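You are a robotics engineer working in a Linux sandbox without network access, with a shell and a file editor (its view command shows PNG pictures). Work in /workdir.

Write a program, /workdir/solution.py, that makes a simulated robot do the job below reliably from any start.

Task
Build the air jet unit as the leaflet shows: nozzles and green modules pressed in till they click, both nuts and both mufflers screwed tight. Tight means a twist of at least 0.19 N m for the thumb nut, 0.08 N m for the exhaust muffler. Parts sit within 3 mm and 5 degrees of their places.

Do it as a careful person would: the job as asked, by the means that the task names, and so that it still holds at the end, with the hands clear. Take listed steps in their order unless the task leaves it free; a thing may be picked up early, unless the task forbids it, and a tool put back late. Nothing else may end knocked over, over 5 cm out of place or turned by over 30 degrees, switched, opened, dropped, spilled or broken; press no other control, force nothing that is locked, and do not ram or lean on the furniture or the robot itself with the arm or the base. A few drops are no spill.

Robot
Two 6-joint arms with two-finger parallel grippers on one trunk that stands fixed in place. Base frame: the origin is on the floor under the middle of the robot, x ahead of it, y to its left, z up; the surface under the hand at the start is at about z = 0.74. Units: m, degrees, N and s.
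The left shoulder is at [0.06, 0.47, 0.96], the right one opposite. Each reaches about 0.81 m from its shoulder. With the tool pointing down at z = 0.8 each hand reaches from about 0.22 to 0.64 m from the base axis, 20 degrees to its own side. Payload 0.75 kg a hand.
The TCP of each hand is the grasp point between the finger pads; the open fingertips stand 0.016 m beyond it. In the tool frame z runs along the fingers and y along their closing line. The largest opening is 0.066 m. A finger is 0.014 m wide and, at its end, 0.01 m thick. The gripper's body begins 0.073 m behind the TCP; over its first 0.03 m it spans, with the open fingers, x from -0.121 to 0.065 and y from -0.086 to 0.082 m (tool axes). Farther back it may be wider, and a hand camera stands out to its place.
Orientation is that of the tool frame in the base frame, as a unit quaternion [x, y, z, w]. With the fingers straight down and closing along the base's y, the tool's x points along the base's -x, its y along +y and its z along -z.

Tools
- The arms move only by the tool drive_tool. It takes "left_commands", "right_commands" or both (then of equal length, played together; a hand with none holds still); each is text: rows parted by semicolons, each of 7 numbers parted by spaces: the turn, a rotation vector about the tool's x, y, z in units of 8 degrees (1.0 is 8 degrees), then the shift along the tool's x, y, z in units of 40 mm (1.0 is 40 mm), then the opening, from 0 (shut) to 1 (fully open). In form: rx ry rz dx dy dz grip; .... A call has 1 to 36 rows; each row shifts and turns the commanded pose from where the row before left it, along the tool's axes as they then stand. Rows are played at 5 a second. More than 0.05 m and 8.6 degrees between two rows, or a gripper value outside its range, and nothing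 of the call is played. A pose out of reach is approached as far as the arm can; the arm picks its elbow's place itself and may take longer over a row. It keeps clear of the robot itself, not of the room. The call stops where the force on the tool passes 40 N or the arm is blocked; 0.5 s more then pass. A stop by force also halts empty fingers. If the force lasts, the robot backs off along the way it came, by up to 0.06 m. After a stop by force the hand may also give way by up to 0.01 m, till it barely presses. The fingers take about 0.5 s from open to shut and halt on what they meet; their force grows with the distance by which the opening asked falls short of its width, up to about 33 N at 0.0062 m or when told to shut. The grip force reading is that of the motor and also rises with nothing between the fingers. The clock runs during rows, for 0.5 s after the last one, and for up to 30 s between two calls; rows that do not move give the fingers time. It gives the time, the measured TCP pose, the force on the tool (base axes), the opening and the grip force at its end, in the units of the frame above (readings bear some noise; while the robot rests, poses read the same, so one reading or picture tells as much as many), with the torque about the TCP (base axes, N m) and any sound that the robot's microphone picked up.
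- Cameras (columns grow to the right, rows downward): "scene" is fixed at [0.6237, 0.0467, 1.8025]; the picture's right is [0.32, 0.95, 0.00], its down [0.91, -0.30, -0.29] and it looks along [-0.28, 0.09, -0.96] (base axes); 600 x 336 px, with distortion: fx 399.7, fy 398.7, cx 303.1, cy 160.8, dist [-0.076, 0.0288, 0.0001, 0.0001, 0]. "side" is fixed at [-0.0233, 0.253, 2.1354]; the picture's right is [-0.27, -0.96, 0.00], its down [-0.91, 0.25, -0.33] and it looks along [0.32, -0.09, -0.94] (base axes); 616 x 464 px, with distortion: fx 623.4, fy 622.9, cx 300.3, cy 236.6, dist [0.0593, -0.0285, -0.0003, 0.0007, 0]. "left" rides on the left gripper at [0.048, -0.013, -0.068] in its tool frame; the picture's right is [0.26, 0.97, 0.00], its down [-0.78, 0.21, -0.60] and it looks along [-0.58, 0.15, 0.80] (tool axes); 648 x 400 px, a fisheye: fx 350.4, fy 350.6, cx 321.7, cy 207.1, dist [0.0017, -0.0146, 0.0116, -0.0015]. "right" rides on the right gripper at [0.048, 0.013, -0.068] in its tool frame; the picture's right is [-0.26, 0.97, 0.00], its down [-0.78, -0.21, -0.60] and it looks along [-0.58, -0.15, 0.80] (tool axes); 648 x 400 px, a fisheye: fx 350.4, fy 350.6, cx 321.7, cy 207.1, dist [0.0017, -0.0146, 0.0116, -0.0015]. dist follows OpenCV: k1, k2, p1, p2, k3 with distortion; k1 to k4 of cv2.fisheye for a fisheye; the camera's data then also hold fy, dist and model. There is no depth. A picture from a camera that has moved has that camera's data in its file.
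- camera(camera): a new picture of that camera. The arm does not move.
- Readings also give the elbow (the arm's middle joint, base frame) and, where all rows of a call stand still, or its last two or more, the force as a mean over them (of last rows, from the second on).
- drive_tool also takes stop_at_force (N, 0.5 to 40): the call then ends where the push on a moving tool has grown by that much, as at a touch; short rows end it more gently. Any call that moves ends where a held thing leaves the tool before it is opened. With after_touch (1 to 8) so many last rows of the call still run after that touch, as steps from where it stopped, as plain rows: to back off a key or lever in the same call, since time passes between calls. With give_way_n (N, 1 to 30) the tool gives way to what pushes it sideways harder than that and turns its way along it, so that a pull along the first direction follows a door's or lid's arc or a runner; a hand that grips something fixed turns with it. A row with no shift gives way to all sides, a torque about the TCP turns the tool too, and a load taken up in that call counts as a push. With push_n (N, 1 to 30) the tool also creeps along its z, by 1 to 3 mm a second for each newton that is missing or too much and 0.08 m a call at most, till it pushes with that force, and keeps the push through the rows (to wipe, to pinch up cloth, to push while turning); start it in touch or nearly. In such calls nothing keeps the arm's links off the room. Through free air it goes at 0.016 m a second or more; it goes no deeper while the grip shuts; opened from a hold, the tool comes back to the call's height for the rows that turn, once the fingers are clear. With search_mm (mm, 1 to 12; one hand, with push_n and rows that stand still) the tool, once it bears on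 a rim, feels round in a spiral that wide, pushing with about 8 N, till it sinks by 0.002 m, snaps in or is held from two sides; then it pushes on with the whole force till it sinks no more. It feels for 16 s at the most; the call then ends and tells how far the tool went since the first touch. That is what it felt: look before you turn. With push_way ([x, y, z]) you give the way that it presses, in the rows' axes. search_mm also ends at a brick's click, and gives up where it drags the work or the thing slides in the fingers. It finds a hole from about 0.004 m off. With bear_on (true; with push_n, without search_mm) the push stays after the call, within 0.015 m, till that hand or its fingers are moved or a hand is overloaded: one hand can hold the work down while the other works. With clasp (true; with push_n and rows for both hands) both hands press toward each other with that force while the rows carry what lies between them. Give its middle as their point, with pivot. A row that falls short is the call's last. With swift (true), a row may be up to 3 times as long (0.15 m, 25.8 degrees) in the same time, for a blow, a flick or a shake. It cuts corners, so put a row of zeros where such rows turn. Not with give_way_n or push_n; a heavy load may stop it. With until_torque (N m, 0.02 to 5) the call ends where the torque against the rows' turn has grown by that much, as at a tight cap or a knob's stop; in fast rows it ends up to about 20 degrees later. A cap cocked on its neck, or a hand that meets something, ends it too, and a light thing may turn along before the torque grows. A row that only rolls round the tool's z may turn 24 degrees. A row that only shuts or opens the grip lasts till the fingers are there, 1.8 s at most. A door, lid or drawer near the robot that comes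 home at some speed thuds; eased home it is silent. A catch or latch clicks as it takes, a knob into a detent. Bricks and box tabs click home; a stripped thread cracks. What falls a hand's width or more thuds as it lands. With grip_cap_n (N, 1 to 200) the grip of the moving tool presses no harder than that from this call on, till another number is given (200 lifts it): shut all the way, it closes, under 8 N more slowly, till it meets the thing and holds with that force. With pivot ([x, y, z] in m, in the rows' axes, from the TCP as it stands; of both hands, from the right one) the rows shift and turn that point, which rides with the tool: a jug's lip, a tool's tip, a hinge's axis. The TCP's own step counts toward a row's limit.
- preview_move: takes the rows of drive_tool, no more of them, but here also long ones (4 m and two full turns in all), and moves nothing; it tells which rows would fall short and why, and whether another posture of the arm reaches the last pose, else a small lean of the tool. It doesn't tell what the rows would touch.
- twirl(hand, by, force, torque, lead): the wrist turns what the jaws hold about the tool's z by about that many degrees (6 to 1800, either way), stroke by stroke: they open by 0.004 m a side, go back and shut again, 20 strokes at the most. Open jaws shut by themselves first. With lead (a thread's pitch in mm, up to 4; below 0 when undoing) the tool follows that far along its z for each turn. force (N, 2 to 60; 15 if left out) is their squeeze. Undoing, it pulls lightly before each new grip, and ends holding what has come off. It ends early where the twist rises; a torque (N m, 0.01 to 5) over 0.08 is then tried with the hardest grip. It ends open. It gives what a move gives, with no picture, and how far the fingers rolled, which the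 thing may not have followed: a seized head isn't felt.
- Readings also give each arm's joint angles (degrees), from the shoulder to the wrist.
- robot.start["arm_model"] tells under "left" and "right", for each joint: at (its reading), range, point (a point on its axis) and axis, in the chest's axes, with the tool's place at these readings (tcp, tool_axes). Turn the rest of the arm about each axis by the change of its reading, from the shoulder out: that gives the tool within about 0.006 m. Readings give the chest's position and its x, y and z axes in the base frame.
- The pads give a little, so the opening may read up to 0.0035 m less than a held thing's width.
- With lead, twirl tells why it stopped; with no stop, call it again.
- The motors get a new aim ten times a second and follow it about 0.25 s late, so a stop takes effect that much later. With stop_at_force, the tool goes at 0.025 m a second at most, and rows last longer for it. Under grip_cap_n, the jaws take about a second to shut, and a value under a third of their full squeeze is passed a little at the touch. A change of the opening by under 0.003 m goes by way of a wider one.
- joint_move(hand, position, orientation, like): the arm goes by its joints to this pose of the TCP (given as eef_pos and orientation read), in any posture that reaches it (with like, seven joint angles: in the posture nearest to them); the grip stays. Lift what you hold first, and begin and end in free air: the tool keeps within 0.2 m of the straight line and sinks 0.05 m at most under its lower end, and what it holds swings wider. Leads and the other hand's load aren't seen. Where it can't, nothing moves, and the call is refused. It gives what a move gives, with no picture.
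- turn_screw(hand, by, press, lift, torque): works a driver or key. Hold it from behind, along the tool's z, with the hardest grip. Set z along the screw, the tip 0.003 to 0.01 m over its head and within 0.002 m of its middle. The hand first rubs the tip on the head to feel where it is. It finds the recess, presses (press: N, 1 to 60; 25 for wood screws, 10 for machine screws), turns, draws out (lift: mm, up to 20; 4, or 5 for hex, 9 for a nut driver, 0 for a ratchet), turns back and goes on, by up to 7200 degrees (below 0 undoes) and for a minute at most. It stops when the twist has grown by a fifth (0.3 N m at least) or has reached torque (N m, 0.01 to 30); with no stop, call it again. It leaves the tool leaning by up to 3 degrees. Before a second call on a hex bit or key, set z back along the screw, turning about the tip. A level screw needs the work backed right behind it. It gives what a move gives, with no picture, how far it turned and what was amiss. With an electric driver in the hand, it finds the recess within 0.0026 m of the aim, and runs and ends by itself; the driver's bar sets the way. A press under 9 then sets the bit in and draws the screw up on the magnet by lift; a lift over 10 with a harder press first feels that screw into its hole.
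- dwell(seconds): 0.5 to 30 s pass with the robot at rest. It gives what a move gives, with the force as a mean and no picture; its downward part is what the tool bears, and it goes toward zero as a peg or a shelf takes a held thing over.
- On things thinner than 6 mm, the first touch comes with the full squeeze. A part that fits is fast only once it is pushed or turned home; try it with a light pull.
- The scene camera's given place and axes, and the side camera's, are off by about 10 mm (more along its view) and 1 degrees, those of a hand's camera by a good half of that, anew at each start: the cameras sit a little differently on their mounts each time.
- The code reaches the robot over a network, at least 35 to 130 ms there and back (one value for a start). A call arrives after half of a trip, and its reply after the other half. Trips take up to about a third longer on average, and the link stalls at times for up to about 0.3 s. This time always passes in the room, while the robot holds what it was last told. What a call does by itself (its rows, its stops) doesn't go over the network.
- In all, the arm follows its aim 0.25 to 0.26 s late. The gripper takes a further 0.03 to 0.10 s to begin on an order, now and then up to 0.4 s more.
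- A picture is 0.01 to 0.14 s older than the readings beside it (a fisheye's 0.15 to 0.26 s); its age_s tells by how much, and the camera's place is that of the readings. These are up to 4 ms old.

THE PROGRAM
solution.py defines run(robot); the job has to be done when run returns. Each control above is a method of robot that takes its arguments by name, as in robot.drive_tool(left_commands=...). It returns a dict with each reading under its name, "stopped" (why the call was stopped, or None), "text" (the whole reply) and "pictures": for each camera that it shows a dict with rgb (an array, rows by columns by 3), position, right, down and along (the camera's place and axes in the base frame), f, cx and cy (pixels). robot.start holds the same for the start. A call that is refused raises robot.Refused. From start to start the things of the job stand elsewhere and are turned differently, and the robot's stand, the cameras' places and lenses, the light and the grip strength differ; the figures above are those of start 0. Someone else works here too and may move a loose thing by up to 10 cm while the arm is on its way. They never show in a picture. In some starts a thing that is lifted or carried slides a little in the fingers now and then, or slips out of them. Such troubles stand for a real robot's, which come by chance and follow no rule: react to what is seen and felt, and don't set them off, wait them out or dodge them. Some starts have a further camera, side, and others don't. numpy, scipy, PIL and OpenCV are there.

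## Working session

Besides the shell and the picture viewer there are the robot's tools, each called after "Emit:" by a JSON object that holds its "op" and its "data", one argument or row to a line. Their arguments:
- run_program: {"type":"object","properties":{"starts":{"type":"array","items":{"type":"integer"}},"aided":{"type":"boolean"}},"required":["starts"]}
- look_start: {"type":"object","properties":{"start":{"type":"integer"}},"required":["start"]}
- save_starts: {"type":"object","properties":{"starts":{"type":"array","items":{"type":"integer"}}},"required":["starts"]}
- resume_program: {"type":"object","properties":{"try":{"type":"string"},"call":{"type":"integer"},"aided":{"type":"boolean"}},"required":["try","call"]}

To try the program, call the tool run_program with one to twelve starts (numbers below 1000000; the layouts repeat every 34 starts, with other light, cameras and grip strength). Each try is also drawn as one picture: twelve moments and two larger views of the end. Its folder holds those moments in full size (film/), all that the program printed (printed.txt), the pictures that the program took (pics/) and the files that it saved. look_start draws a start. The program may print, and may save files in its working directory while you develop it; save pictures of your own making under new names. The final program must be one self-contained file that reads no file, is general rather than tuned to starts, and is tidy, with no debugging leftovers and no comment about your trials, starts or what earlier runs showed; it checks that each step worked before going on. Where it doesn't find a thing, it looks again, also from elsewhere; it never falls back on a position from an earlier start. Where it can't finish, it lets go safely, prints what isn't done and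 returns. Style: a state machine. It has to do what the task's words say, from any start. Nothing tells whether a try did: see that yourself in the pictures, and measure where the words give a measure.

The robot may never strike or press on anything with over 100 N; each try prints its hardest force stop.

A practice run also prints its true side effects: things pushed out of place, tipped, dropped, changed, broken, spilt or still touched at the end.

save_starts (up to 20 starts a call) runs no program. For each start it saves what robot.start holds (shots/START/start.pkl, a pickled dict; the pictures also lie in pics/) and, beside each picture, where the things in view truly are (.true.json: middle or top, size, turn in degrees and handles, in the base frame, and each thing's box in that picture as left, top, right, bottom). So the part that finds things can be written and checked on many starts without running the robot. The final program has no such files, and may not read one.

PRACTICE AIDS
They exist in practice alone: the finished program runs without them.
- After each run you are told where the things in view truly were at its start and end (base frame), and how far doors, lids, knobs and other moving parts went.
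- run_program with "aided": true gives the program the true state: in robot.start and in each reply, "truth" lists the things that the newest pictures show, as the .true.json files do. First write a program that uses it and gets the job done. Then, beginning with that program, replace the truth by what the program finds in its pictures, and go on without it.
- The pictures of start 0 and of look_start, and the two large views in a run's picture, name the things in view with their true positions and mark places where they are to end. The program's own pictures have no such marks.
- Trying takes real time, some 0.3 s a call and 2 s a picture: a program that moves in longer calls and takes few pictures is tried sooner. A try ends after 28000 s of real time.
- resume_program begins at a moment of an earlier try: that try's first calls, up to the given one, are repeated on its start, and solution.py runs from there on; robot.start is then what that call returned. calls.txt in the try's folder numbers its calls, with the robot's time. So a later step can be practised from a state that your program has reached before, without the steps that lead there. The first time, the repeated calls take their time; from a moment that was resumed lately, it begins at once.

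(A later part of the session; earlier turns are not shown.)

Emit:
{"op": "run_program", "data": {
  "starts": [204,205,206,207,208,209,210,211,212,213,214,215]
}}

```text
start 204: the program ran to its end; ended at 1719 s after 949 calls; force stops 0; side effects: none; picture: runs/032_start204/film.png
truly, at the start (base frame, m): valve manifold middle [0.369, 0.171, 0.773], turned 68.0 degrees; solenoid valve middle [0.432, 0.552, 0.756], turned 164.0 degrees; solenoid valve middle [0.358, 0.386, 0.756], turned 155.0 degrees; solenoid valve middle [0.551, 0.079, 0.756], turned -119.0 degrees; solenoid valve middle [0.452, 0.396, 0.756], turned 72.0 degrees; clamp bar middle [0.559, 0.261, 0.745], turned 87.0 degrees; driver module middle [0.354, -0.036, 0.764], turned -109.0 degrees; air nozzle middle [0.406, -0.054, 0.763], turned 161.0 degrees; driver module middle [0.339, -0.08, 0.764], turned -109.0 degrees; air nozzle middle [0.392, -0.097, 0.763], turned 161.0 degrees; driver module middle [0.325, -0.123, 0.764], turned -109.0 degrees; air nozzle middle [0.377, -0.141, 0.763], turned 161.0 degrees; driver module middle [0.31, -0.167, 0.764], turned -109.0 degrees; air nozzle middle [0.362, -0.185, 0.763], turned 161.0 degrees; thumb nut middle [0.529, -0.017, 0.748], turned -170.0 degrees; exhaust muffler middle [0.446, -0.092, 0.765], turned 161.0 degrees
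truly, at the end (base frame, m): valve manifold middle [0.367, 0.171, 0.773], turned 67.0 degrees; solenoid valve middle [0.356, 0.153, 0.777], turned 67.0 degrees; solenoid valve middle [0.339, 0.114, 0.777], turned 67.0 degrees; solenoid valve middle [0.388, 0.231, 0.777], turned 67.0 degrees; solenoid valve middle [0.372, 0.192, 0.777], turned 67.0 degrees; clamp bar middle [0.352, 0.178, 0.79], turned 67.0 degrees; driver module middle [0.394, 0.092, 0.78], turned -113.0 degrees; air nozzle middle [0.287, 0.136, 0.783], turned 80.0 degrees; driver module middle [0.41, 0.13, 0.78], turned -113.0 degrees; air nozzle middle [0.304, 0.175, 0.783], turned 83.0 degrees; driver module middle [0.426, 0.169, 0.78], turned -113.0 degrees; air nozzle middle [0.32, 0.214, 0.782], turned 81.0 degrees; driver module middle [0.443, 0.208, 0.78], turned -113.0 degrees; air nozzle middle [0.336, 0.252, 0.783], turned -177.0 degrees; thumb nut middle [0.312, 0.08, 0.803], turned -132.0 degrees; exhaust muffler middle [0.366, 0.046, 0.781], turned 172.0 degrees
SETBACK call 251 align the valve has left the fingers
SETBACK call 384 approach the bar is not where it was
END calls 949 t 1719.4 pics 189 left 0

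start 205: the program ran to its end; ended at 1921 s after 1058 calls; force stops 0; side effects: none; picture: runs/032_start205/film.png
truly, at the start (base frame, m): valve manifold middle [0.378, 0.212, 0.773], turned -100.0 degrees; solenoid valve middle [0.337, 0.42, 0.756], turned -152.0 degrees; solenoid valve middle [0.411, 0.419, 0.756], turned 96.0 degrees; solenoid valve middle [0.434, 0.526, 0.756], turned -43.0 degrees; solenoid valve middle [0.513, 0.453, 0.756], turned -161.0 degrees; clamp bar middle [0.543, 0.275, 0.745], turned 96.0 degrees; driver module middle [0.457, -0.038, 0.764], turned -97.0 degrees; air nozzle middle [0.512, -0.044, 0.763], turned 173.0 degrees; driver module middle [0.452, -0.083, 0.764], turned -97.0 degrees; air nozzle middle [0.506, -0.09, 0.763], turned 173.0 degrees; driver module middle [0.446, -0.129, 0.764], turned -97.0 degrees; air nozzle middle [0.501, -0.135, 0.763], turned 173.0 degrees; driver module middle [0.441, -0.175, 0.764], turned -97.0 degrees; air nozzle middle [0.495, -0.181, 0.763], turned 173.0 degrees; thumb nut middle [0.576, 0.051, 0.748], turned 90.0 degrees; exhaust muffler middle [0.559, -0.073, 0.765], turned 173.0 degrees
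truly, at the end (base frame, m): valve manifold middle [0.378, 0.212, 0.773], turned -99.0 degrees; solenoid valve middle [0.392, 0.273, 0.777], turned -99.0 degrees; solenoid valve middle [0.385, 0.232, 0.777], turned -99.0 degrees; solenoid valve middle [0.379, 0.19, 0.777], turned -99.0 degrees; solenoid valve middle [0.372, 0.149, 0.777], turned -100.0 degrees; clamp bar middle [0.393, 0.21, 0.79], turned 80.0 degrees; driver module middle [0.334, 0.283, 0.78], turned -100.0 degrees; air nozzle middle [0.447, 0.265, 0.782], turned -50.0 degrees; driver module middle [0.328, 0.242, 0.78], turned -100.0 degrees; air nozzle middle [0.441, 0.223, 0.782], turned -108.0 degrees; driver module middle [0.321, 0.2, 0.78], turned -100.0 degrees; air nozzle middle [0.434, 0.182, 0.783], turned 79.0 degrees; driver module middle [0.314, 0.159, 0.78], turned -100.0 degrees; air nozzle middle [0.427, 0.14, 0.782], turned 155.0 degrees; thumb nut middle [0.376, 0.106, 0.803], turned -124.0 degrees; exhaust muffler middle [0.351, 0.334, 0.781], turned -125.0 degrees
SETBACK call 452 set_down the nut has left the fingers
SETBACK call 513 lift the nut has left the fingers
SETBACK call 515 recover the left hand was stopped on its way
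END calls 1058 t 1920.7 pics 202 left 0

start 206: the program ran to its end; ended at 1442 s after 804 calls; force stops 0; side effects: none; picture: runs/032_start206/film.png
truly, at the start (base frame, m): valve manifold middle [0.443, 0.278, 0.773], turned 164.0 degrees; solenoid valve middle [0.254, 0.305, 0.756], turned -16.0 degrees; solenoid valve middle [0.27, 0.462, 0.756], turned 111.0 degrees; solenoid valve middle [0.5, 0.497, 0.756], turned -12.0 degrees; solenoid valve middle [0.344, 0.44, 0.756], turned -158.0 degrees; clamp bar middle [0.429, 0.629, 0.745], turned -140.0 degrees; driver module middle [0.309, 0.033, 0.764], turned -89.0 degrees; air nozzle middle [0.364, 0.034, 0.763], turned -179.0 degrees; driver module middle [0.31, -0.013, 0.764], turned -89.0 degrees; air nozzle middle [0.365, -0.012, 0.763], turned -179.0 degrees; driver module middle [0.311, -0.059, 0.764], turned -89.0 degrees; air nozzle middle [0.366, -0.058, 0.763], turned -179.0 degrees; driver module middle [0.312, -0.105, 0.764], turned -89.0 degrees; air nozzle middle [0.367, -0.104, 0.763], turned -179.0 degrees; thumb nut middle [0.423, 0.44, 0.748], turned -129.0 degrees; exhaust muffler middle [0.415, 0.012, 0.765], turned -179.0 degrees
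truly, at the end (base frame, m): valve manifold middle [0.442, 0.277, 0.773], turned 164.0 degrees; solenoid valve middle [0.38, 0.29, 0.777], turned 164.0 degrees; solenoid valve middle [0.502, 0.256, 0.777], turned 164.0 degrees; solenoid valve middle [0.421, 0.279, 0.777], turned 164.0 degrees; solenoid valve middle [0.461, 0.267, 0.777], turned 165.0 degrees; clamp bar middle [0.437, 0.261, 0.79], turned -16.0 degrees; driver module middle [0.517, 0.313, 0.78], turned 164.0 degrees; air nozzle middle [0.486, 0.202, 0.782], turned 134.0 degrees; driver module middle [0.476, 0.324, 0.78], turned 165.0 degrees; air nozzle middle [0.446, 0.213, 0.783], turned -104.0 degrees; driver module middle [0.436, 0.335, 0.78], turned 165.0 degrees; air nozzle middle [0.405, 0.225, 0.783], turned -104.0 degrees; driver module middle [0.396, 0.347, 0.78], turned 164.0 degrees; air nozzle middle [0.365, 0.236, 0.782], turned -31.0 degrees; thumb nut middle [0.539, 0.233, 0.803], turned -129.0 degrees; exhaust muffler middle [0.566, 0.291, 0.781], turned 75.0 degrees
END calls 804 t 1442.1 pics 164 left 0

start 207: the program ran to its end; ended at 1486 s after 962 calls; force stops 0; side effects: none; picture: runs/032_start207/film.png
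truly, at the start (base frame, m): valve manifold middle [0.377, 0.22, 0.773], turned 107.0 degrees; solenoid valve middle [0.532, 0.449, 0.756], turned 84.0 degrees; solenoid valve middle [0.328, 0.435, 0.756], turned 175.0 degrees; solenoid valve middle [0.468, 0.5, 0.756], turned 81.0 degrees; solenoid valve middle [0.553, 0.383, 0.756], turned 140.0 degrees; clamp bar middle [0.536, 0.189, 0.745], turned 85.0 degrees; driver module middle [0.297, 0.001, 0.764], turned -97.0 degrees; air nozzle middle [0.351, -0.006, 0.763], turned 173.0 degrees; driver module middle [0.291, -0.045, 0.764], turned -97.0 degrees; air nozzle middle [0.346, -0.051, 0.763], turned 173.0 degrees; driver module middle [0.285, -0.09, 0.764], turned -97.0 degrees; air nozzle middle [0.34, -0.097, 0.763], turned 173.0 degrees; driver module middle [0.279, -0.136, 0.764], turned -97.0 degrees; air nozzle middle [0.334, -0.143, 0.763], turned 173.0 degrees; thumb nut middle [0.611, 0.172, 0.748], turned 107.0 degrees; exhaust muffler middle [0.398, -0.035, 0.765], turned 173.0 degrees
truly, at the end (base frame, m): valve manifold middle [0.376, 0.22, 0.773], turned 107.0 degrees; solenoid valve middle [0.366, 0.239, 0.777], turned 107.0 degrees; solenoid valve middle [0.392, 0.159, 0.777], turned 107.0 degrees; solenoid valve middle [0.379, 0.199, 0.777], turned 107.0 degrees; solenoid valve middle [0.354, 0.279, 0.777], turned 107.0 degrees; clamp bar middle [0.361, 0.216, 0.79], turned 107.0 degrees; driver module middle [0.448, 0.177, 0.78], turned -73.0 degrees; air nozzle middle [0.338, 0.142, 0.783], turned -102.0 degrees; driver module middle [0.436, 0.217, 0.78], turned -73.0 degrees; air nozzle middle [0.325, 0.182, 0.782], turned 168.0 degrees; driver module middle [0.423, 0.257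, 0.78], turned -73.0 degrees; air nozzle middle [0.313, 0.222, 0.783], turned 107.0 degrees; driver module middle [0.411, 0.297, 0.78], turned 107.0 degrees; air nozzle middle [0.3, 0.263, 0.783], turned 168.0 degrees; thumb nut middle [0.392, 0.115, 0.803], turned 157.0 degrees; exhaust muffler middle [0.456, 0.124, 0.781], turned -177.0 degrees
SETBACK call 372 lift the nut has left the fingers
SETBACK call 374 recover the left hand was stopped on its way
END calls 962 t 1486.4 pics 166 left 0

start 208: the program ran to its end; ended at 1787 s after 958 calls; force stops 0; side effects: none; picture: runs/032_start208/film.png
truly, at the start (base frame, m): valve manifold middle [0.367, 0.191, 0.773], turned -90.0 degrees; solenoid valve middle [0.475, 0.603, 0.756], turned -36.0 degrees; solenoid valve middle [0.252, 0.374, 0.756], turned 169.0 degrees; solenoid valve middle [0.496, 0.427, 0.756], turned 151.0 degrees; solenoid valve middle [0.393, 0.453, 0.756], turned -47.0 degrees; clamp bar middle [0.542, 0.26, 0.745], turned 87.0 degrees; driver module middle [0.418, 0.005, 0.764], turned -94.0 degrees; air nozzle middle [0.473, 0.001, 0.763], turned 176.0 degrees; driver module middle [0.415, -0.041, 0.764], turned -94.0 degrees; air nozzle middle [0.469, -0.045, 0.763], turned 176.0 degrees; driver module middle [0.411, -0.087, 0.764], turned -94.0 degrees; air nozzle middle [0.466, -0.091, 0.763], turned 176.0 degrees; driver module middle [0.408, -0.132, 0.764], turned -94.0 degrees; air nozzle middle [0.462, -0.137, 0.763], turned 176.0 degrees; thumb nut middle [0.481, 0.277, 0.748], turned -116.0 degrees; exhaust muffler middle [0.521, -0.026, 0.765], turned 176.0 degrees
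truly, at the end (base frame, m): valve manifold middle [0.368, 0.191, 0.773], turned -89.0 degrees; solenoid valve middle [0.372, 0.17, 0.777], turned -89.0 degrees; solenoid valve middle [0.373, 0.128, 0.777], turned -90.0 degrees; solenoid valve middle [0.372, 0.212, 0.777], turned -90.0 degrees; solenoid valve middle [0.371, 0.254, 0.777], turned -89.0 degrees; clamp bar middle [0.384, 0.191, 0.79], turned 91.0 degrees; driver module middle [0.313, 0.253, 0.78], turned -90.0 degrees; air nozzle middle [0.427, 0.255, 0.782], turned -89.0 degrees; driver module middle [0.313, 0.211, 0.78], turned -89.0 degrees; air nozzle middle [0.427, 0.213, 0.783], turned 94.0 degrees; driver module middle [0.313, 0.169, 0.78], turned -90.0 degrees; air nozzle middle [0.428, 0.171, 0.782], turned 90.0 degrees; driver module middle [0.314, 0.127, 0.78], turned -90.0 degrees; air nozzle middle [0.428, 0.128, 0.783], turned 139.0 degrees; thumb nut middle [0.383, 0.296, 0.803], turned -82.0 degrees; exhaust muffler middle [0.32, 0.307, 0.781], turned -150.0 degrees
END calls 958 t 1786.8 pics 187 left 0

start 209: the program ran to its end; ended at 1502 s after 922 calls; force stops 0; side effects: none; picture: runs/032_start209/film.png
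truly, at the start (base frame, m): valve manifold middle [0.367, 0.185, 0.773], turned -89.0 degrees; solenoid valve middle [0.59, 0.523, 0.756], turned -14.0 degrees; solenoid valve middle [0.374, 0.47, 0.756], turned -5.0 degrees; solenoid valve middle [0.553, 0.317, 0.756], turned 96.0 degrees; solenoid valve middle [0.586, 0.434, 0.756], turned 100.0 degrees; clamp bar middle [0.535, 0.107, 0.745], turned -77.0 degrees; driver module middle [0.347, -0.005, 0.764], turned -98.0 degrees; air nozzle middle [0.401, -0.013, 0.763], turned 172.0 degrees; driver module middle [0.341, -0.051, 0.764], turned -98.0 degrees; air nozzle middle [0.395, -0.058, 0.763], turned 172.0 degrees; driver module middle [0.334, -0.097, 0.764], turned -98.0 degrees; air nozzle middle [0.389, -0.104, 0.763], turned 172.0 degrees; driver module middle [0.328, -0.142, 0.764], turned -98.0 degrees; air nozzle middle [0.383, -0.15, 0.763], turned 172.0 degrees; thumb nut middle [0.551, 0.385, 0.748], turned -78.0 degrees; exhaust muffler middle [0.448, -0.042, 0.765], turned 172.0 degrees
truly, at the end (base frame, m): valve manifold middle [0.366, 0.184, 0.773], turned -89.0 degrees; solenoid valve middle [0.372, 0.121, 0.777], turned -88.0 degrees; solenoid valve middle [0.369, 0.248, 0.777], turned -89.0 degrees; solenoid valve middle [0.37, 0.206, 0.777], turned -89.0 degrees; solenoid valve middle [0.371, 0.163, 0.777], turned -88.0 degrees; clamp bar middle [0.383, 0.185, 0.79], turned -88.0 degrees; driver module middle [0.31, 0.246, 0.78], turned -89.0 degrees; air nozzle middle [0.425, 0.249, 0.783], turned 167.0 degrees; driver module middle [0.311, 0.204, 0.78], turned -89.0 degrees; air nozzle middle [0.426, 0.207, 0.783], turned -88.0 degrees; driver module middle [0.313, 0.162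, 0.78], turned 91.0 degrees; air nozzle middle [0.427, 0.165, 0.783], turned 1.0 degrees; driver module middle [0.314, 0.12, 0.78], turned 91.0 degrees; air nozzle middle [0.428, 0.123, 0.782], turned 91.0 degrees; thumb nut middle [0.38, 0.29, 0.803], turned -71.0 degrees; exhaust muffler middle [0.317, 0.299, 0.781], turned -164.0 degrees
END calls 922 t 1501.8 pics 176 left 0

start 210: the program ran to its end; ended at 1728 s after 1002 calls; force stops 0; side effects: none; picture: runs/032_start210/film.png
truly, at the start (base frame, m): valve manifold middle [0.354, 0.148, 0.773], turned 90.0 degrees; solenoid valve middle [0.551, 0.304, 0.756], turned 47.0 degrees; solenoid valve middle [0.368, 0.494, 0.756], turned 156.0 degrees; solenoid valve middle [0.385, 0.386, 0.756], turned -137.0 degrees; solenoid valve middle [0.467, 0.423, 0.756], turned 27.0 degrees; clamp bar middle [0.521, 0.142, 0.745], turned 123.0 degrees; driver module middle [0.282, -0.118, 0.764], turned -64.0 degrees; air nozzle middle [0.331, -0.094, 0.763], turned -154.0 degrees; driver module middle [0.302, -0.159, 0.764], turned -64.0 degrees; air nozzle middle [0.351, -0.135, 0.763], turned -154.0 degrees; driver module middle [0.322, -0.201, 0.764], turned -64.0 degrees; air nozzle middle [0.371, -0.177, 0.763], turned -154.0 degrees; driver module middle [0.342, -0.242, 0.764], turned -64.0 degrees; air nozzle middle [0.392, -0.218, 0.763], turned -154.0 degrees; thumb nut middle [0.561, -0.159, 0.748], turned -136.0 degrees; exhaust muffler middle [0.386, -0.093, 0.765], turned -154.0 degrees
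truly, at the end (base frame, m): valve manifold middle [0.354, 0.148, 0.773], turned 90.0 degrees; solenoid valve middle [0.351, 0.21, 0.777], turned 90.0 degrees; solenoid valve middle [0.35, 0.084, 0.777], turned 90.0 degrees; solenoid valve middle [0.35, 0.126, 0.777], turned 89.0 degrees; solenoid valve middle [0.35, 0.168, 0.777], turned 90.0 degrees; clamp bar middle [0.338, 0.148, 0.79], turned 90.0 degrees; driver module middle [0.409, 0.084, 0.78], turned -90.0 degrees; air nozzle middle [0.294, 0.085, 0.783], turned 148.0 degrees; driver module middle [0.41, 0.127, 0.78], turned -90.0 degrees; air nozzle middle [0.294, 0.127, 0.783], turned 89.0 degrees; driver module middle [0.41, 0.168, 0.78], turned -90.0 degrees; air nozzle middle [0.294, 0.169, 0.783], turned 104.0 degrees; driver module middle [0.41, 0.21, 0.78], turned 90.0 degrees; air nozzle middle [0.295, 0.211, 0.782], turned -165.0 degrees; thumb nut middle [0.339, 0.253, 0.803], turned -103.0 degrees; exhaust muffler middle [0.401, 0.032, 0.781], turned -130.0 degrees
SETBACK call 146 align the nozzle has shifted in the fingers
SETBACK call 341 sink the valve did not go into its seat
END calls 1002 t 1728.2 pics 194 left 0

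start 211: the program ran to its end; ended at 1638 s after 970 calls; force stops 0; side effects: none; picture: runs/032_start211/film.png
truly, at the start (base frame, m): valve manifold middle [0.352, 0.172, 0.773], turned 93.0 degrees; solenoid valve middle [0.272, 0.366, 0.756], turned 91.0 degrees; solenoid valve middle [0.406, 0.43, 0.756], turned -90.0 degrees; solenoid valve middle [0.529, 0.256, 0.756], turned -53.0 degrees; solenoid valve middle [0.275, 0.479, 0.756], turned 60.0 degrees; clamp bar middle [0.549, 0.085, 0.745], turned 107.0 degrees; driver module middle [0.314, -0.041, 0.764], turned -90.0 degrees; air nozzle middle [0.369, -0.041, 0.763], turned 180.0 degrees; driver module middle [0.314, -0.087, 0.764], turned -90.0 degrees; air nozzle middle [0.369, -0.087, 0.763], turned 180.0 degrees; driver module middle [0.314, -0.133, 0.764], turned -90.0 degrees; air nozzle middle [0.369, -0.133, 0.763], turned 180.0 degrees; driver module middle [0.314, -0.179, 0.764], turned -90.0 degrees; air nozzle middle [0.369, -0.179, 0.763], turned 180.0 degrees; thumb nut middle [0.251, -0.046, 0.748], turned -146.0 degrees; exhaust muffler middle [0.419, -0.064, 0.765], turned 180.0 degrees
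truly, at the end (base frame, m): valve manifold middle [0.352, 0.172, 0.773], turned 93.0 degrees; solenoid valve middle [0.35, 0.15, 0.777], turned 91.0 degrees; solenoid valve middle [0.347, 0.192, 0.777], turned 93.0 degrees; solenoid valve middle [0.345, 0.235, 0.777], turned 93.0 degrees; solenoid valve middle [0.352, 0.109, 0.777], turned 93.0 degrees; clamp bar middle [0.336, 0.171, 0.79], turned 93.0 degrees; driver module middle [0.411, 0.112, 0.78], turned -87.0 degrees; air nozzle middle [0.296, 0.106, 0.782], turned 108.0 degrees; driver module middle [0.409, 0.154, 0.78], turned -87.0 degrees; air nozzle middle [0.293, 0.148, 0.783], turned 48.0 degrees; driver module middle [0.407, 0.196, 0.78], turned -87.0 degrees; air nozzle middle [0.291, 0.19, 0.783], turned 41.0 degrees; driver module middle [0.404, 0.238, 0.78], turned -87.0 degrees; air nozzle middle [0.289, 0.231, 0.783], turned 108.0 degrees; thumb nut middle [0.342, 0.066, 0.803], turned 0.0 degrees; exhaust muffler middle [0.405, 0.059, 0.781], turned 63.0 degrees
END calls 970 t 1638.2 pics 170 left 0

start 212: the program ran to its end; ended at 1572 s after 904 calls; force stops 0; side effects: none; picture: runs/032_start212/film.png
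truly, at the start (base frame, m): valve manifold middle [0.394, 0.203, 0.773], turned 92.0 degrees; solenoid valve middle [0.628, 0.429, 0.756], turned 76.0 degrees; solenoid valve middle [0.336, 0.461, 0.756], turned -41.0 degrees; solenoid valve middle [0.566, 0.169, 0.756], turned 23.0 degrees; solenoid valve middle [0.43, 0.413, 0.756], turned -41.0 degrees; clamp bar middle [0.506, 0.31, 0.745], turned -90.0 degrees; driver module middle [0.338, 0.017, 0.764], turned -89.0 degrees; air nozzle middle [0.393, 0.019, 0.763], turned -179.0 degrees; driver module middle [0.339, -0.029, 0.764], turned -89.0 degrees; air nozzle middle [0.394, -0.027, 0.763], turned -179.0 degrees; driver module middle [0.34, -0.075, 0.764], turned -89.0 degrees; air nozzle middle [0.395, -0.073, 0.763], turned -179.0 degrees; driver module middle [0.341, -0.121, 0.764], turned -89.0 degrees; air nozzle middle [0.396, -0.119, 0.763], turned -179.0 degrees; thumb nut middle [0.605, 0.008, 0.748], turned -58.0 degrees; exhaust muffler middle [0.443, -0.003, 0.765], turned -179.0 degrees
truly, at the end (base frame, m): valve manifold middle [0.392, 0.203, 0.773], turned 91.0 degrees; solenoid valve middle [0.388, 0.223, 0.777], turned 91.0 degrees; solenoid valve middle [0.389, 0.14, 0.777], turned 91.0 degrees; solenoid valve middle [0.387, 0.266, 0.777], turned 91.0 degrees; solenoid valve middle [0.389, 0.181, 0.777], turned 89.0 degrees; clamp bar middle [0.376, 0.202, 0.79], turned -89.0 degrees; driver module middle [0.449, 0.141, 0.78], turned -89.0 degrees; air nozzle middle [0.333, 0.139, 0.783], turned -89.0 degrees; driver module middle [0.448, 0.183, 0.78], turned -89.0 degrees; air nozzle middle [0.333, 0.181, 0.782], turned 165.0 degrees; driver module middle [0.447, 0.225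, 0.78], turned -89.0 degrees; air nozzle middle [0.332, 0.223, 0.782], turned 123.0 degrees; driver module middle [0.447, 0.267, 0.78], turned -89.0 degrees; air nozzle middle [0.331, 0.265, 0.783], turned 61.0 degrees; thumb nut middle [0.378, 0.098, 0.803], turned 56.0 degrees; exhaust muffler middle [0.441, 0.088, 0.781], turned -180.0 degrees
SETBACK call 236 approach the valve is not where it was
SETBACK call 452 sink the nut did not go into its seat
END calls 904 t 1571.5 pics 176 left 0

start 213: the program ran to its end; ended at 1977 s after 1121 calls; force stops 0; side effects: none; picture: runs/032_start213/film.png
truly, at the start (base frame, m): valve manifold middle [0.358, 0.156, 0.773], turned -94.0 degrees; solenoid valve middle [0.347, 0.356, 0.756], turned -167.0 degrees; solenoid valve middle [0.526, 0.491, 0.756], turned 47.0 degrees; solenoid valve middle [0.423, 0.466, 0.756], turned -45.0 degrees; solenoid valve middle [0.548, 0.164, 0.756], turned -1.0 degrees; clamp bar middle [0.501, 0.218, 0.745], turned -88.0 degrees; driver module middle [0.35, -0.057, 0.764], turned -113.0 degrees; air nozzle middle [0.4, -0.078, 0.763], turned 157.0 degrees; driver module middle [0.332, -0.099, 0.764], turned -113.0 degrees; air nozzle middle [0.383, -0.12, 0.763], turned 157.0 degrees; driver module middle [0.314, -0.142, 0.764], turned -113.0 degrees; air nozzle middle [0.365, -0.163, 0.763], turned 157.0 degrees; driver module middle [0.297, -0.184, 0.764], turned -113.0 degrees; air nozzle middle [0.347, -0.205, 0.763], turned 157.0 degrees; thumb nut middle [0.528, 0.064, 0.748], turned 163.0 degrees; exhaust muffler middle [0.438, -0.118, 0.765], turned 157.0 degrees
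truly, at the end (base frame, m): valve manifold middle [0.356, 0.156, 0.773], turned -94.0 degrees; solenoid valve middle [0.365, 0.218, 0.777], turned -94.0 degrees; solenoid valve middle [0.356, 0.093, 0.777], turned -96.0 degrees; solenoid valve middle [0.362, 0.177, 0.777], turned -94.0 degrees; solenoid valve middle [0.359, 0.135, 0.777], turned -93.0 degrees; clamp bar middle [0.373, 0.155, 0.79], turned -94.0 degrees; driver module middle [0.306, 0.223, 0.78], turned -94.0 degrees; air nozzle middle [0.421, 0.215, 0.782], turned -94.0 degrees; driver module middle [0.303, 0.181, 0.78], turned -94.0 degrees; air nozzle middle [0.418, 0.173, 0.783], turned 99.0 degrees; driver module middle [0.301, 0.139, 0.78], turned -94.0 degrees; air nozzle middle [0.415, 0.131, 0.783], turned 55.0 degrees; driver module middle [0.298, 0.098, 0.78], turned -94.0 degrees; air nozzle middle [0.412, 0.089, 0.783], turned 174.0 degrees; thumb nut middle [0.38, 0.26, 0.803], turned -82.0 degrees; exhaust muffler middle [0.318, 0.275, 0.781], turned -156.0 degrees
SETBACK call 211 click the nozzle did not go into its seat
SETBACK call 341 align the valve has left the fingers
END calls 1121 t 1977.1 pics 200 left 0

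start 214: the program ran to its end; ended at 1739 s after 1018 calls; force stops 0; side effects: none; picture: runs/032_start214/film.png
truly, at the start (base frame, m): valve manifold middle [0.373, 0.211, 0.773], turned -89.0 degrees; solenoid valve middle [0.35, 0.606, 0.756], turned 78.0 degrees; solenoid valve middle [0.384, 0.462, 0.756], turned 98.0 degrees; solenoid valve middle [0.657, 0.519, 0.756], turned -152.0 degrees; solenoid valve middle [0.312, 0.396, 0.756], turned -69.0 degrees; clamp bar middle [0.571, 0.326, 0.745], turned 103.0 degrees; driver module middle [0.395, -0.017, 0.764], turned -103.0 degrees; air nozzle middle [0.449, -0.029, 0.763], turned 167.0 degrees; driver module middle [0.385, -0.062, 0.764], turned -103.0 degrees; air nozzle middle [0.439, -0.074, 0.763], turned 167.0 degrees; driver module middle [0.375, -0.107, 0.764], turned -103.0 degrees; air nozzle middle [0.429, -0.119, 0.763], turned 167.0 degrees; driver module middle [0.365, -0.152, 0.764], turned -103.0 degrees; air nozzle middle [0.419, -0.164, 0.763], turned 167.0 degrees; thumb nut middle [0.642, -0.111, 0.748], turned 164.0 degrees; exhaust muffler middle [0.492, -0.062, 0.765], turned 167.0 degrees
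truly, at the end (base frame, m): valve manifold middle [0.372, 0.212, 0.773], turned -89.0 degrees; solenoid valve middle [0.375, 0.232, 0.777], turned -89.0 degrees; solenoid valve middle [0.377, 0.19, 0.777], turned -88.0 degrees; solenoid valve middle [0.378, 0.149, 0.777], turned -89.0 degrees; solenoid valve middle [0.375, 0.275, 0.777], turned -89.0 degrees; clamp bar middle [0.388, 0.212, 0.79], turned 91.0 degrees; driver module middle [0.315, 0.273, 0.78], turned -90.0 degrees; air nozzle middle [0.431, 0.276, 0.782], turned 93.0 degrees; driver module middle [0.316, 0.231, 0.78], turned -90.0 degrees; air nozzle middle [0.432, 0.234, 0.782], turned 115.0 degrees; driver module middle [0.318, 0.189, 0.78], turned -89.0 degrees; air nozzle middle [0.432, 0.192, 0.782], turned 91.0 degrees; driver module middle [0.319, 0.147, 0.78], turned -89.0 degrees; air nozzle middle [0.433, 0.15, 0.782], turned 151.0 degrees; thumb nut middle [0.39, 0.107, 0.803], turned 177.0 degrees; exhaust muffler middle [0.322, 0.327, 0.781], turned -148.0 degrees
SETBACK call 472 approach the nut is not where it was
END calls 1018 t 1739.1 pics 199 left 0

start 215: the program ran to its end; ended at 2194 s after 1330 calls; force stops 0; side effects: none; picture: runs/032_start215/film.png
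truly, at the start (base frame, m): valve manifold middle [0.47, 0.14, 0.773], turned 2.0 degrees; solenoid valve middle [0.421, 0.372, 0.756], turned -12.0 degrees; solenoid valve middle [0.568, 0.332, 0.756], turned 87.0 degrees; solenoid valve middle [0.466, 0.458, 0.756], turned 62.0 degrees; solenoid valve middle [0.667, 0.162, 0.756], turned 77.0 degrees; clamp bar middle [0.662, 0.36, 0.745], turned -73.0 degrees; driver module middle [0.353, 0.009, 0.764], turned -86.0 degrees; air nozzle middle [0.408, 0.013, 0.763], turned -176.0 degrees; driver module middle [0.356, -0.036, 0.764], turned -86.0 degrees; air nozzle middle [0.411, -0.033, 0.763], turned -176.0 degrees; driver module middle [0.359, -0.082, 0.764], turned -86.0 degrees; air nozzle middle [0.414, -0.079, 0.763], turned -176.0 degrees; driver module middle [0.362, -0.128, 0.764], turned -86.0 degrees; air nozzle middle [0.417, -0.125, 0.763], turned -176.0 degrees; thumb nut middle [0.547, -0.041, 0.748], turned -54.0 degrees; exhaust muffler middle [0.46, -0.007, 0.765], turned -176.0 degrees
truly, at the end (base frame, m): valve manifold middle [0.469, 0.142, 0.773], turned 3.0 degrees; solenoid valve middle [0.407, 0.143, 0.777], turned 3.0 degrees; solenoid valve middle [0.532, 0.149, 0.777], turned 3.0 degrees; solenoid valve middle [0.448, 0.145, 0.777], turned 3.0 degrees; solenoid valve middle [0.49, 0.147, 0.777], turned 2.0 degrees; clamp bar middle [0.469, 0.158, 0.79], turned -177.0 degrees; driver module middle [0.409, 0.084, 0.78], turned -177.0 degrees; air nozzle middle [0.404, 0.199, 0.783], turned 123.0 degrees; driver module middle [0.451, 0.086, 0.78], turned -177.0 degrees; air nozzle middle [0.446, 0.201, 0.782], turned 95.0 degrees; driver module middle [0.493, 0.087, 0.78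], turned 3.0 degrees; air nozzle middle [0.487, 0.203, 0.782], turned -64.0 degrees; driver module middle [0.534, 0.089, 0.781], turned -178.0 degrees; air nozzle middle [0.529, 0.205, 0.782], turned 29.0 degrees; thumb nut middle [0.364, 0.153, 0.803], turned -30.0 degrees; exhaust muffler middle [0.355, 0.09, 0.781], turned -174.0 degrees
SETBACK call 1033 sink the muffler did not go into its seat
END calls 1330 t 2193.9 pics 193 left 0
```

```bash
cd /workdir; grep -n "SETBACK\|STATE" runs/032_start207/log.txt | sed -n '1,400p' | grep -A8 -B3 "SETBACK"; awk '/SETBACK call 372/{f=1} f&&n++<22' runs/032_start207/log.txt | cut -c1-330; echo ------; awk '/SETBACK call 513/{f=1} f&&n++<16' runs/032_start205/log.txt | cut -c1-330; cat tools/lg.sh
```

```text
824:STATE approach call 365 t 644.4 fit nut
829:STATE grip call 368 t 650.3 fit nut
835:STATE lift call 371 t 654.3 fit nut
837:SETBACK call 372 lift the nut has left the fingers
838:STATE recover call 372 t 656.5 fit nut
842:SETBACK call 374 recover the left hand was stopped on its way
843:STATE recover call 374 t 658.1 fit nut
847:STATE retrieve call 377 t 662.4 fit nut
865:STATE choose call 383 t 671.4 fit nut
867:STATE approach call 383 t 671.4 fit nut
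872:STATE grip call 386 t 681.5 fit nut
880:STATE lift call 391 t 687.5 fit nut
884:STATE carry call 393 t 689.7 fit nut
886:STATE align call 393 t 689.7 fit nut
SETBACK call 372 lift the nut has left the fingers
STATE recover call 372 t 656.5 fit nut
      J 373 l 4 [-32.99  55.79 -41.08   0.57  75.02  42.23] [ 0.06 -3.92 -2.67  0.01  3.23  0.1 ] 0.1
   STOP left [-1.   0.4  0.1] stopped in row 2 (left hand): the held thing left the tool; the commanded pose is now the measured one
      J 374 l 0 [-32.97  55.82 -41.11   0.54  74.66  42.26] [ 0.03 -1.47 -0.59  0.04  0.22  0.06] 0.1
SETBACK call 374 recover the left hand was stopped on its way
STATE recover call 374 t 658.1 fit nut
      J 375 l 4 [-32.99  54.62 -43.96   0.65  78.71  42.26] [ 0.07 -2.85  0.3  -0.1  -0.8   0.08] 0.1
      J 376 l 2 [-32.97  54.35 -43.66   0.63  78.46  42.37] [ 0.05 -2.57 -0.   -0.08 -0.55 -0.03] 36.1
      J 377 l 6 [-32.94  52.87 -47.29   0.62  83.56  42.29] [ 0.02 -2.66 -0.13  0.02 -0.57  0.16] 36.1
STATE retrieve call 377 t 662.4 fit nut
      J 378 l 12 [-32.93  41.1  -29.44   0.61  77.93   0.4 ] [-0.05 -1.96 -0.78  0.02  0.5  -0.67] 66.0
      J 379 l 0 [-32.93  41.06 -29.39   0.61  77.91   0.41] [-0.05 -1.92 -0.83  0.02  0.51 -0.67] 66.0
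   pic 85 call 380 left
      J 381 l 16 [-36.48  48.08 -43.07   0.76  84.88 -73.39] [-0.12 -0.4  -1.17 -0.13  0.13 -0.44] 66.0
      J 382 l 0 [-36.49  48.12 -43.16   0.76  84.92 -73.39] [-0.12 -0.45 -1.08 -0.13  0.09 -0.44] 66.0
   pic 86 call 383 left
   fallen 6.65 0.92 65 0.98 64 0.92 [539.51 160.23 737.91] 4.73
   fallen 6.26 0.92 58 0.98 64 0.91 [539.58 160.28 737.9 ] 5.04
   fallen 5.6 0.89 55 0.74 46 0.9 [536.56 160.92 759.72] 168.41
   fallen 5.08 0.86 59 0.61 39 0.78 [535.09 160.97 759.78] 157.89
   fallen 4.82 0.85 46 0.65 40 0.73 [543.91 158.65 739.71] 26.75
------
SETBACK call 513 lift the nut has left the fingers
STATE recover call 513 t 985.3 fit nut
      J 514 l 4 [  4.33  49.38 -29.38  -2.07  71.63   3.4 ] [-0.01 -4.05 -2.24  0.14  3.27 -0.  ] 0.0
   STOP left [ 2.1 -0.1 -0.1] stopped in row 1 (left hand): the held thing left the tool; the commanded pose is now the measured one
      J 515 l 0 [  4.36  49.49 -29.58  -1.81  71.93   3.46] [-0.07 -1.43 -0.49 -0.11 -0.29 -0.14] 0.0
SETBACK call 515 recover the left hand was stopped on its way
STATE recover call 515 t 986.9 fit nut
      J 516 l 4 [  4.35  47.43 -30.65  -1.56  74.81   3.4 ] [-0.04 -2.06 -1.33 -0.12  0.49  0.03] 0.0
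      J 517 l 2 [  4.32  47.37 -31.23  -1.56  75.45   3.36] [-0.01 -1.99 -0.75 -0.12 -0.15  0.07] 36.1
      J 518 l 6 [  4.23  46.01 -34.72  -1.3   80.29   3.21] [ 0.04 -2.56  0.   -0.13 -0.45  0.16] 36.1
STATE retrieve call 518 t 991.4 fit nut
      J 519 l 8 [  4.56  35.63 -20.23  -2.98  76.59   1.29] [ 0.34 -2.1   0.06  0.01 -0.23 -0.32] 66.2
   pic 115 call 520 left
      J 521 l 16 [  1.06  41.41 -30.92  -2.72  81.68 -72.4 ] [-0.16 -0.84 -0.16 -0.04 -0.59 -0.11] 66.2
      J 522 l 0 [  1.06  41.36 -30.81  -2.77  81.3  -72.37] [-0.16 -0.79 -0.26  0.01 -0.21 -0.14] 66.2
   pic 116 call 523 left
#!/bin/bash
# lg.sh run from to [width]: log between two call numbers, without joint lines
awk -v a=$2 -v b=$3 '/^ +J /{n=$2; next} /^STATE/{n=$4} n>=a && n<=b' /workdir/runs/$1/log.txt | sed 's/the commanded pose is now the measured one//; s/ tool went since the first touch//' | cut -c1-${4:-150}
```

View /workdir/runs/032_start215/film.png

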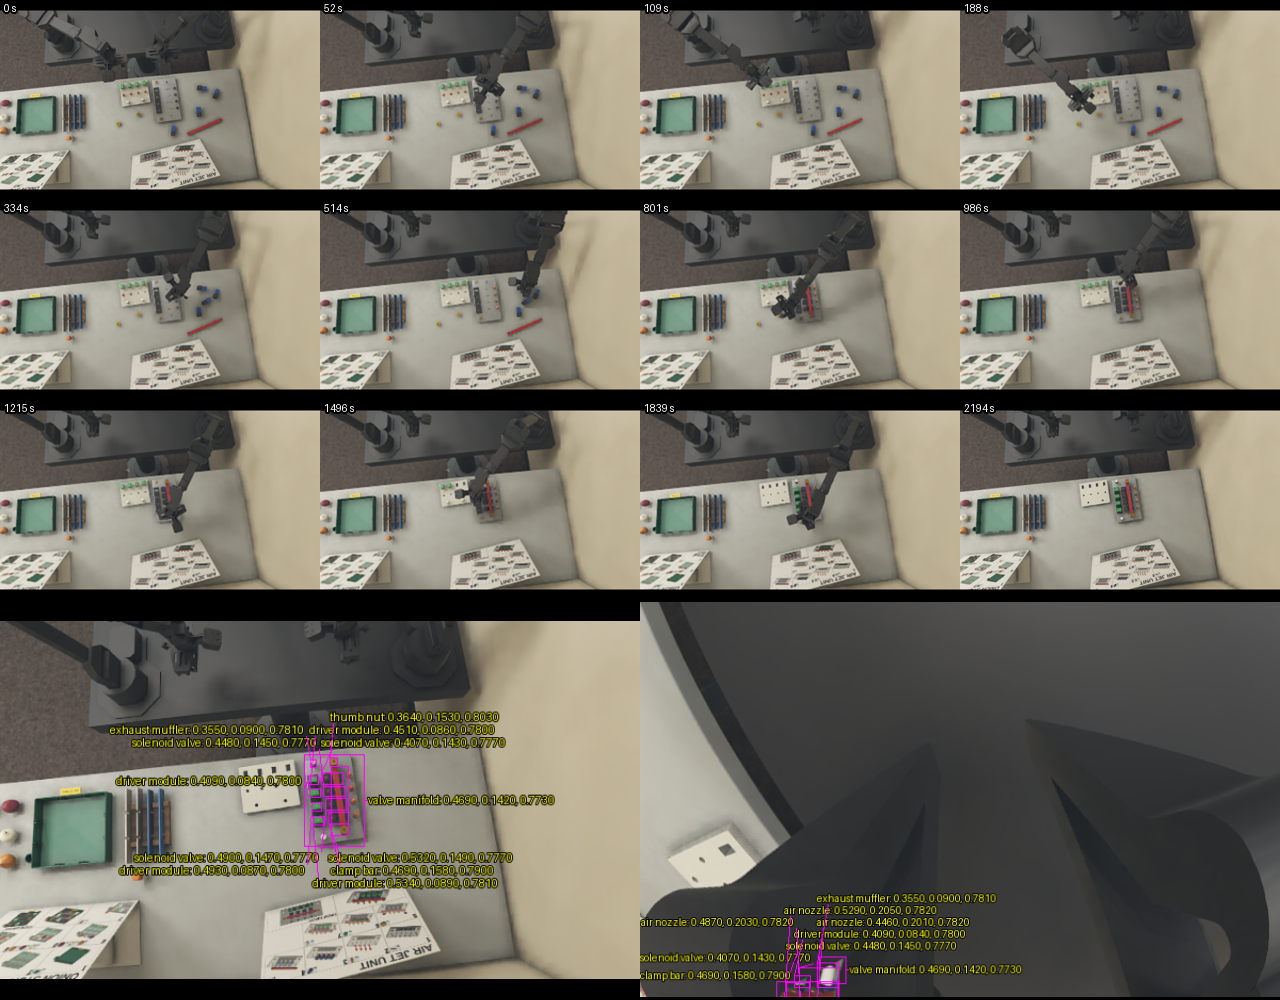

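```bash
cd /workdir && cat src/_dev.py | sed -n 1,40p; for d in runs/032_*; do echo "$d clicks: $(grep -c -i 'heard.*\(click\|snap\)' $d/log.txt) cracks: $(grep -c -i crack $d/log.txt) thuds: $(grep -c -i thud $d/log.txt)"; awk '/^STATE/{if(s!=""){printf "   [%s:%s]",s,l}; s=""; l=""} /^STATE screw/{s=$7" "$NF} /^   stroke [0-9]/{l=pl" "$3; pl=$3} END{print ""}' $d/log.txt; done
```

```text
import pickle, time, os
import numpy as np, cv2
DATA = []
np.set_printoptions(suppress=True, linewidth=200)
LOG = {}
def log(*a):
    if 'f' not in LOG: LOG['f'] = open('log.txt', 'w')
    print(*[np.round(x, 2) if isinstance(x, (np.ndarray, float, np.floating)) else x for x in a], file=LOG['f'], flush=True)
def say(*a):
    log(*a); print(*[np.round(x, 2) if isinstance(x, (np.ndarray, float, np.floating)) else x for x in a], flush=True)
def extra(reply):
    return ' | '.join(l for l in reply['text'].split('\n') if l and not l.startswith(('left_', 'right_', 'chest', 't:', 'left joints', 'right joints', 'truth')))
COUNT = [0]
def overlay(picture, tag, scale=1.0):
    im = np.clip(picture.rgb[..., ::-1] * 255, 0, 255).astype(np.uint8)
    if scale != 1: im = cv2.resize(im, None, fx=scale, fy=scale, interpolation=cv2.INTER_CUBIC)
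    im = np.ascontiguousarray(im)
    for pixels, good in picture.marks:
        for u, k in zip(pixels, good):
            cv2.circle(im, tuple(int(v) for v in ((u + .5) * scale - .5) * 16), 12, (0, 255, 0) if k else (255, 0, 255), -1, cv2.LINE_AA, 4)
    if tag: cv2.imwrite('o%03d_%s.jpg' % (getattr(picture, 'number', 0), tag), im, [1, 85])
    return im
class Spy:
    """Counts calls and keeps what is needed to look at the pictures offline."""
    def __init__(s, robot): s.r, s.start, s.n, s.t, s.truth = robot, robot.start, 0, 0, None
    def __getattr__(s, name):
        f = getattr(s.r, name)
        def call(**k):
            r = f(**k); s.n += 1; s.t = r.get('t', s.t); s.truth = r.get('truth', s.truth)
            if 'heard' in r['text']: log('      [%d]' % s.n, [l for l in r['text'].split('\n') if 'heard' in l])
            return r
        return call
SHOTS = []
def shot(arm, picture):
    if SHOTS: overlay(SHOTS.pop(), 'p')
    COUNT[0] += 1; picture.number = COUNT[0]; SHOTS.append(picture)
    log('   pic', picture.number, 'call', arm.robot.n if hasattr(arm.robot, 'n') else 0, arm.name)
def dump(job):
    b = job.bench
    pickle.dump(dict(overview=b.overview.__dict__, error=b.overview_error, known=b.known, things=[(t.kind.name, t.at()) for t in b.things]), open('bench.pkl', 'wb'))
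runs/032_start204 clicks: 16 cracks: 0 thuds: 0
   [run nut:0.12 0.09]   [tighten nut:0.06 0.44]   [tighten nut:0.33 0.34]   [tighten nut:0.34 0.47]   [tighten muffler:0.11 0.25]   [tighten muffler:0.24 0.26]
runs/032_start205 clicks: 16 cracks: 0 thuds: 2
   [run nut:0.09 0.07]   [tighten nut:0.07 0.39]   [tighten nut:0.35 0.36]   [tighten nut:0.36 0.5]   [tighten muffler:0.1 0.26]   [tighten muffler:0.08 0.28]
runs/032_start206 clicks: 16 cracks: 0 thuds: 0
   [run nut:0.06 0.05]   [tighten nut:0.06 0.43]   [tighten nut:0.11 0.36]   [tighten nut:0.36 0.39]   [tighten muffler:0.06 0.26]   [tighten muffler:0.07 0.27]
runs/032_start207 clicks: 16 cracks: 0 thuds: 0
   [run nut:0.09 0.08]   [tighten nut:0.05 0.39]   [tighten nut:0.31 0.33]   [tighten nut:0.33 0.5]   [tighten muffler:0.07 0.3]   [tighten muffler:0.1 0.33]
runs/032_start208 clicks: 16 cracks: 0 thuds: 0
   [run nut:0.1 0.07]   [tighten nut:0.06 0.42]   [tighten nut:0.33 0.32]   [tighten nut:0.32 0.4]   [tighten muffler:0.09 0.25]   [tighten muffler:0.07 0.26]
runs/032_start209 clicks: 16 cracks: 0 thuds: 0
   [run nut:0.07 0.08]   [tighten nut:0.11 0.44]   [tighten nut:0.34 0.32]   [tighten nut:0.32 0.4]   [tighten muffler:0.1 0.26]   [tighten muffler:0.03 0.29]
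runs/032_start210 clicks: 16 cracks: 0 thuds: 0
   [run nut:0.06 0.11]   [tighten nut:0.11 0.45]   [tighten nut:0.32 0.37]   [tighten nut:0.37 0.42]   [tighten muffler:0.25 0.26]   [tighten muffler:0.05 0.25]
runs/032_start211 clicks: 16 cracks: 0 thuds: 0
   [run nut:0.09 0.06]   [tighten nut:0.36 0.36]   [tighten nut:0.32 0.34]   [tighten nut:0.33 0.34]   [tighten muffler:0.11 0.27]   [tighten muffler:0.06 0.25]
runs/032_start212 clicks: 16 cracks: 0 thuds: 0
   [run nut:0.08 0.08]   [tighten nut:0.08 0.4]   [tighten nut:0.31 0.38]   [tighten nut:0.38 0.47]   [tighten muffler:0.06 0.26]   [tighten muffler:0.05 0.27]
runs/032_start213 clicks: 16 cracks: 0 thuds: 0
   [run nut:0.05 0.09]   [tighten nut:0.36 0.4]   [tighten nut:0.31 0.36]   [tighten nut:0.36 0.36]   [tighten muffler:0.1 0.27]   [tighten muffler:0.05 0.29]
runs/032_start214 clicks: 16 cracks: 0 thuds: 0
   [run nut:0.06 0.11]   [tighten nut:0.08 0.45]   [tighten nut:0.31 0.32]   [tighten nut:0.32 0.42]   [tighten muffler:0.25 0.26]   [tighten muffler:0.23 0.3]
runs/032_start215 clicks: 16 cracks: 0 thuds: 0
   [run nut:0.06 0.06]   [tighten nut:0.06 0.37]   [tighten nut:0.28 0.31]   [tighten nut:0.31 0.37]   [tighten muffler:0.21 0.29]   [tighten muffler:0.07 0.26]
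```

```bash
cd /workdir && grep -n "STATE.*module\|heard\|pressed" runs/032_start215/log.txt | grep -A4 "click call" | cut -c1-260 | tail -24; tools/lg.sh 032_start215 1015 1075 200 | grep -v "slid$\|   J \|   pic "
```

```text
1747:STATE click call 867 t 1466.2 fit module
1748:      [868] ['heard: snap']
1750:   STOP left [-2.3  2.1 -0.4] the left tool went since the first touch: [-0.0001, 0.0005, -0.0069] | heard: snap | stopped in row 3 (left hand): it sank and bears again, or is held from two sides; the commanded pose is now the measured one
1752:   pressed 20 -0.42
1753:STATE release call 869 t 1470.6 fit module
--
1803:STATE click call 893 t 1503.2 fit module
1804:      [894] ['heard: snap']
1806:   STOP left [ 0.5 -1.3  4.8] the left tool went since the first touch: [0.0001, -0.0001, -0.0064] | heard: snap | stopped in row 3 (left hand): it sank and bears again, or is held from two sides; the commanded pose is now the measured one
1808:   pressed 20 -0.03
1809:STATE release call 895 t 1510.0 fit module
--
1897:STATE click call 939 t 1575.7 fit module
1898:      [940] ['heard: snap']
1900:   STOP left [-2.3  1.2  1.6] the left tool went since the first touch: [0.0, -0.0002, -0.0063] | heard: snap | stopped in row 3 (left hand): it sank and bears again, or is held from two sides; the commanded pose is now the measured one
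1902:   pressed 20 0.27
1903:STATE release call 941 t 1580.0 fit module
--
2018:STATE click call 1002 t 1665.1 fit module
2019:      [1003] ['heard: snap']
2021:   STOP left [ 1.8 -1.6  3.1] the left tool went since the first touch: [-0.002, 0.0021, -0.0074] | heard: snap | stopped in row 3 (left hand): it sank and bears again, or is held from two sides; the commanded pose is now the measured one
2023:   pressed 20 0.64
2024:STATE release call 1004 t 1674.9 fit module
   load muffler 1.0 42 [-1.78  0.06 -0.71] [-0.17 -0.14  0.02] 
STATE carry call 1016 t 1689.9 fit muffler
   drop 0.48 [359.21  96.56 762.3 ] True
STATE align call 1016 t 1689.9 fit muffler
   obs manifold 0.85 552 [-0.12 -0.11  0.19] [-0.04 -0.11  0.25]
   load muffler 1.0 36 [-1.6   0.04 -0.75] [-0.12 -0.46  0.01] 
   settled 2 [ 0.18 -0.21 -1.12] [-0.34 -0.06  0.32]
   obs manifold 0.89 486 [0.02 0.19 0.09] [-0.01 -0.1   0.09]
   load muffler 1.0 33 [-1.64  0.03 -0.75] [-0.11 -0.32  0.02] 
   aligned [-0.1  -0.14 -1.28 -0.39 -0.07  0.38]
STATE sink call 1024 t 1698.5 fit muffler
   lower 6.28 6.92 [ 0.  -0.9  1.2]
   lower 1.78 6.63 [-3.1  3.6  6.8]
   STOP left [-0.3 -1.6  9. ] the left: [-0.0005, 0.0001, -0.0002]
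   pressed 7 6.96
   lower 2.46 6.56 [-4.   3.3  9.2]
   STOP left [ 5.5 -1.4  9.3] the left: [0.0, 0.0012, -0.0001]
   pressed 7 6.92
   lower 2.42 6.96 [-2.4  3.8  7. ]
   obs manifold 0.78 395 [ 0.51 -0.7   0.28] [-0.07 -0.13  0.04]
   load muffler 1.0 36 [-1.67  0.02 -0.74] [-0.07 -0.26  0.01] 
   sunk [ 7.98  3.79  6.85  1.61 -4.4  -0.85]
SETBACK call 1033 sink the muffler did not go into its seat
STATE recover call 1033 t 1738.9 fit muffler
STATE carry call 1034 t 1741.6 fit muffler
   drop 0.48 [359.25  96.02 762.3 ] True
STATE align call 1034 t 1741.6 fit muffler
   obs manifold 0.84 552 [-0.17  0.47  0.34] [-0.01 -0.1   0.09]
   load muffler 1.0 35 [-1.65  0.03 -0.74] [-0.08 -0.31  0.01] 
   settled 4 [ 0.37  0.22 -0.11] [-0.14 -0.23 -0.07]
   obs manifold 0.84 440 [ 0.36 -0.26  0.05] [-0.02 -0.09  0.01]
   load muffler 1.0 32 [-1.66  0.01 -0.77] [-0.07 -0.24  0.02] 
   aligned [ 0.24  0.08 -0.34 -0.17 -0.18 -0.05]
STATE sink call 1043 t 1749.3 fit muffler
   lower 5.34 5.8 [-0.8 -0.3  2.7]
   lower 0.84 2.8 [-2.9  3.4  7. ]
   obs manifold 0.85 401 [-0.47 -0.04 -1.92] [ 0.09  0.02 -0.  ]
   load muffler 1.0 38 [-1.69  0.   -0.7 ] [ 0.04 -0.12 -0.03] 
   sunk [ 0.85  0.25  4.57  0.09 -0.05 -0.08]
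STATE start_thread call 1046 t 1751.9 fit muffler
STATE release call 1047 t 1758.3 fit muffler
STATE review call 1049 t 1761.5 fit muffler
   obs manifold 0.77 239 [-0.19 -0.44 -0.48] [-0.1   0.05  0.13]
   part muffler 1.0 40 [-0.27 -0.32  0.31] [ 0.42 -0.46 -0.  ]
STATE choose call 1050 t 1761.5 fit muffler
   pick 2.61 right tilt 24.0 across 17 [469.83 -91.58 781.46]
STATE approach call 1050 t 1761.5 fit muffler
   obs tray 1.0 92 [ 1.72 -1.02  0.39] [-0.09 -0.13  0.16]
   part muffler 1.0 38 [0.15 0.02 0.01] [-0.03  0.05  0.08]
STATE grip call 1055 t 1774.5 fit muffler
   settled 0 [-0.5   0.62 -1.25] [-0.28  0.2  -0.19]
   shut 15.7 33.1 [0.3 0.3 1. ]
STATE lift call 1058 t 1778.9 fit muffler
   load muffler 0.93 54 [ 0.07 -0.05 -0.75] [ 0.04 -1.05 -0.03] 
STATE carry call 1060 t 1781.1 fit muffler
   drop 2.45 [520.  20. 740.] False
STATE set_down call 1060 t 1781.1 fit muffler
   load muffler 0.83 48 [ 0.03 -0.05 -0.66] [ 0.06 -0.69 -0.04] 
   settled 2 [-1.2  -0.62  0.25] [-0.26  0.11  0.13]
   lower -0.75 1.62 [0.6 0.2 0.8]
   lower -3 0.29 [0.6 0.5 4.1]
   lower -4.5 0.43 [2.9 3.1 6.9]
   obs muffler 1.0 46 [0.35 0.02 0.53] [ 0.04 -0.04  0.02]
STATE choose call 1072 t 1797.2 fit muffler
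   pick 1.19 left tilt 18.0 across 17 [523.66  26.03 774.38]
STATE approach call 1072 t 1797.2 fit muffler
```

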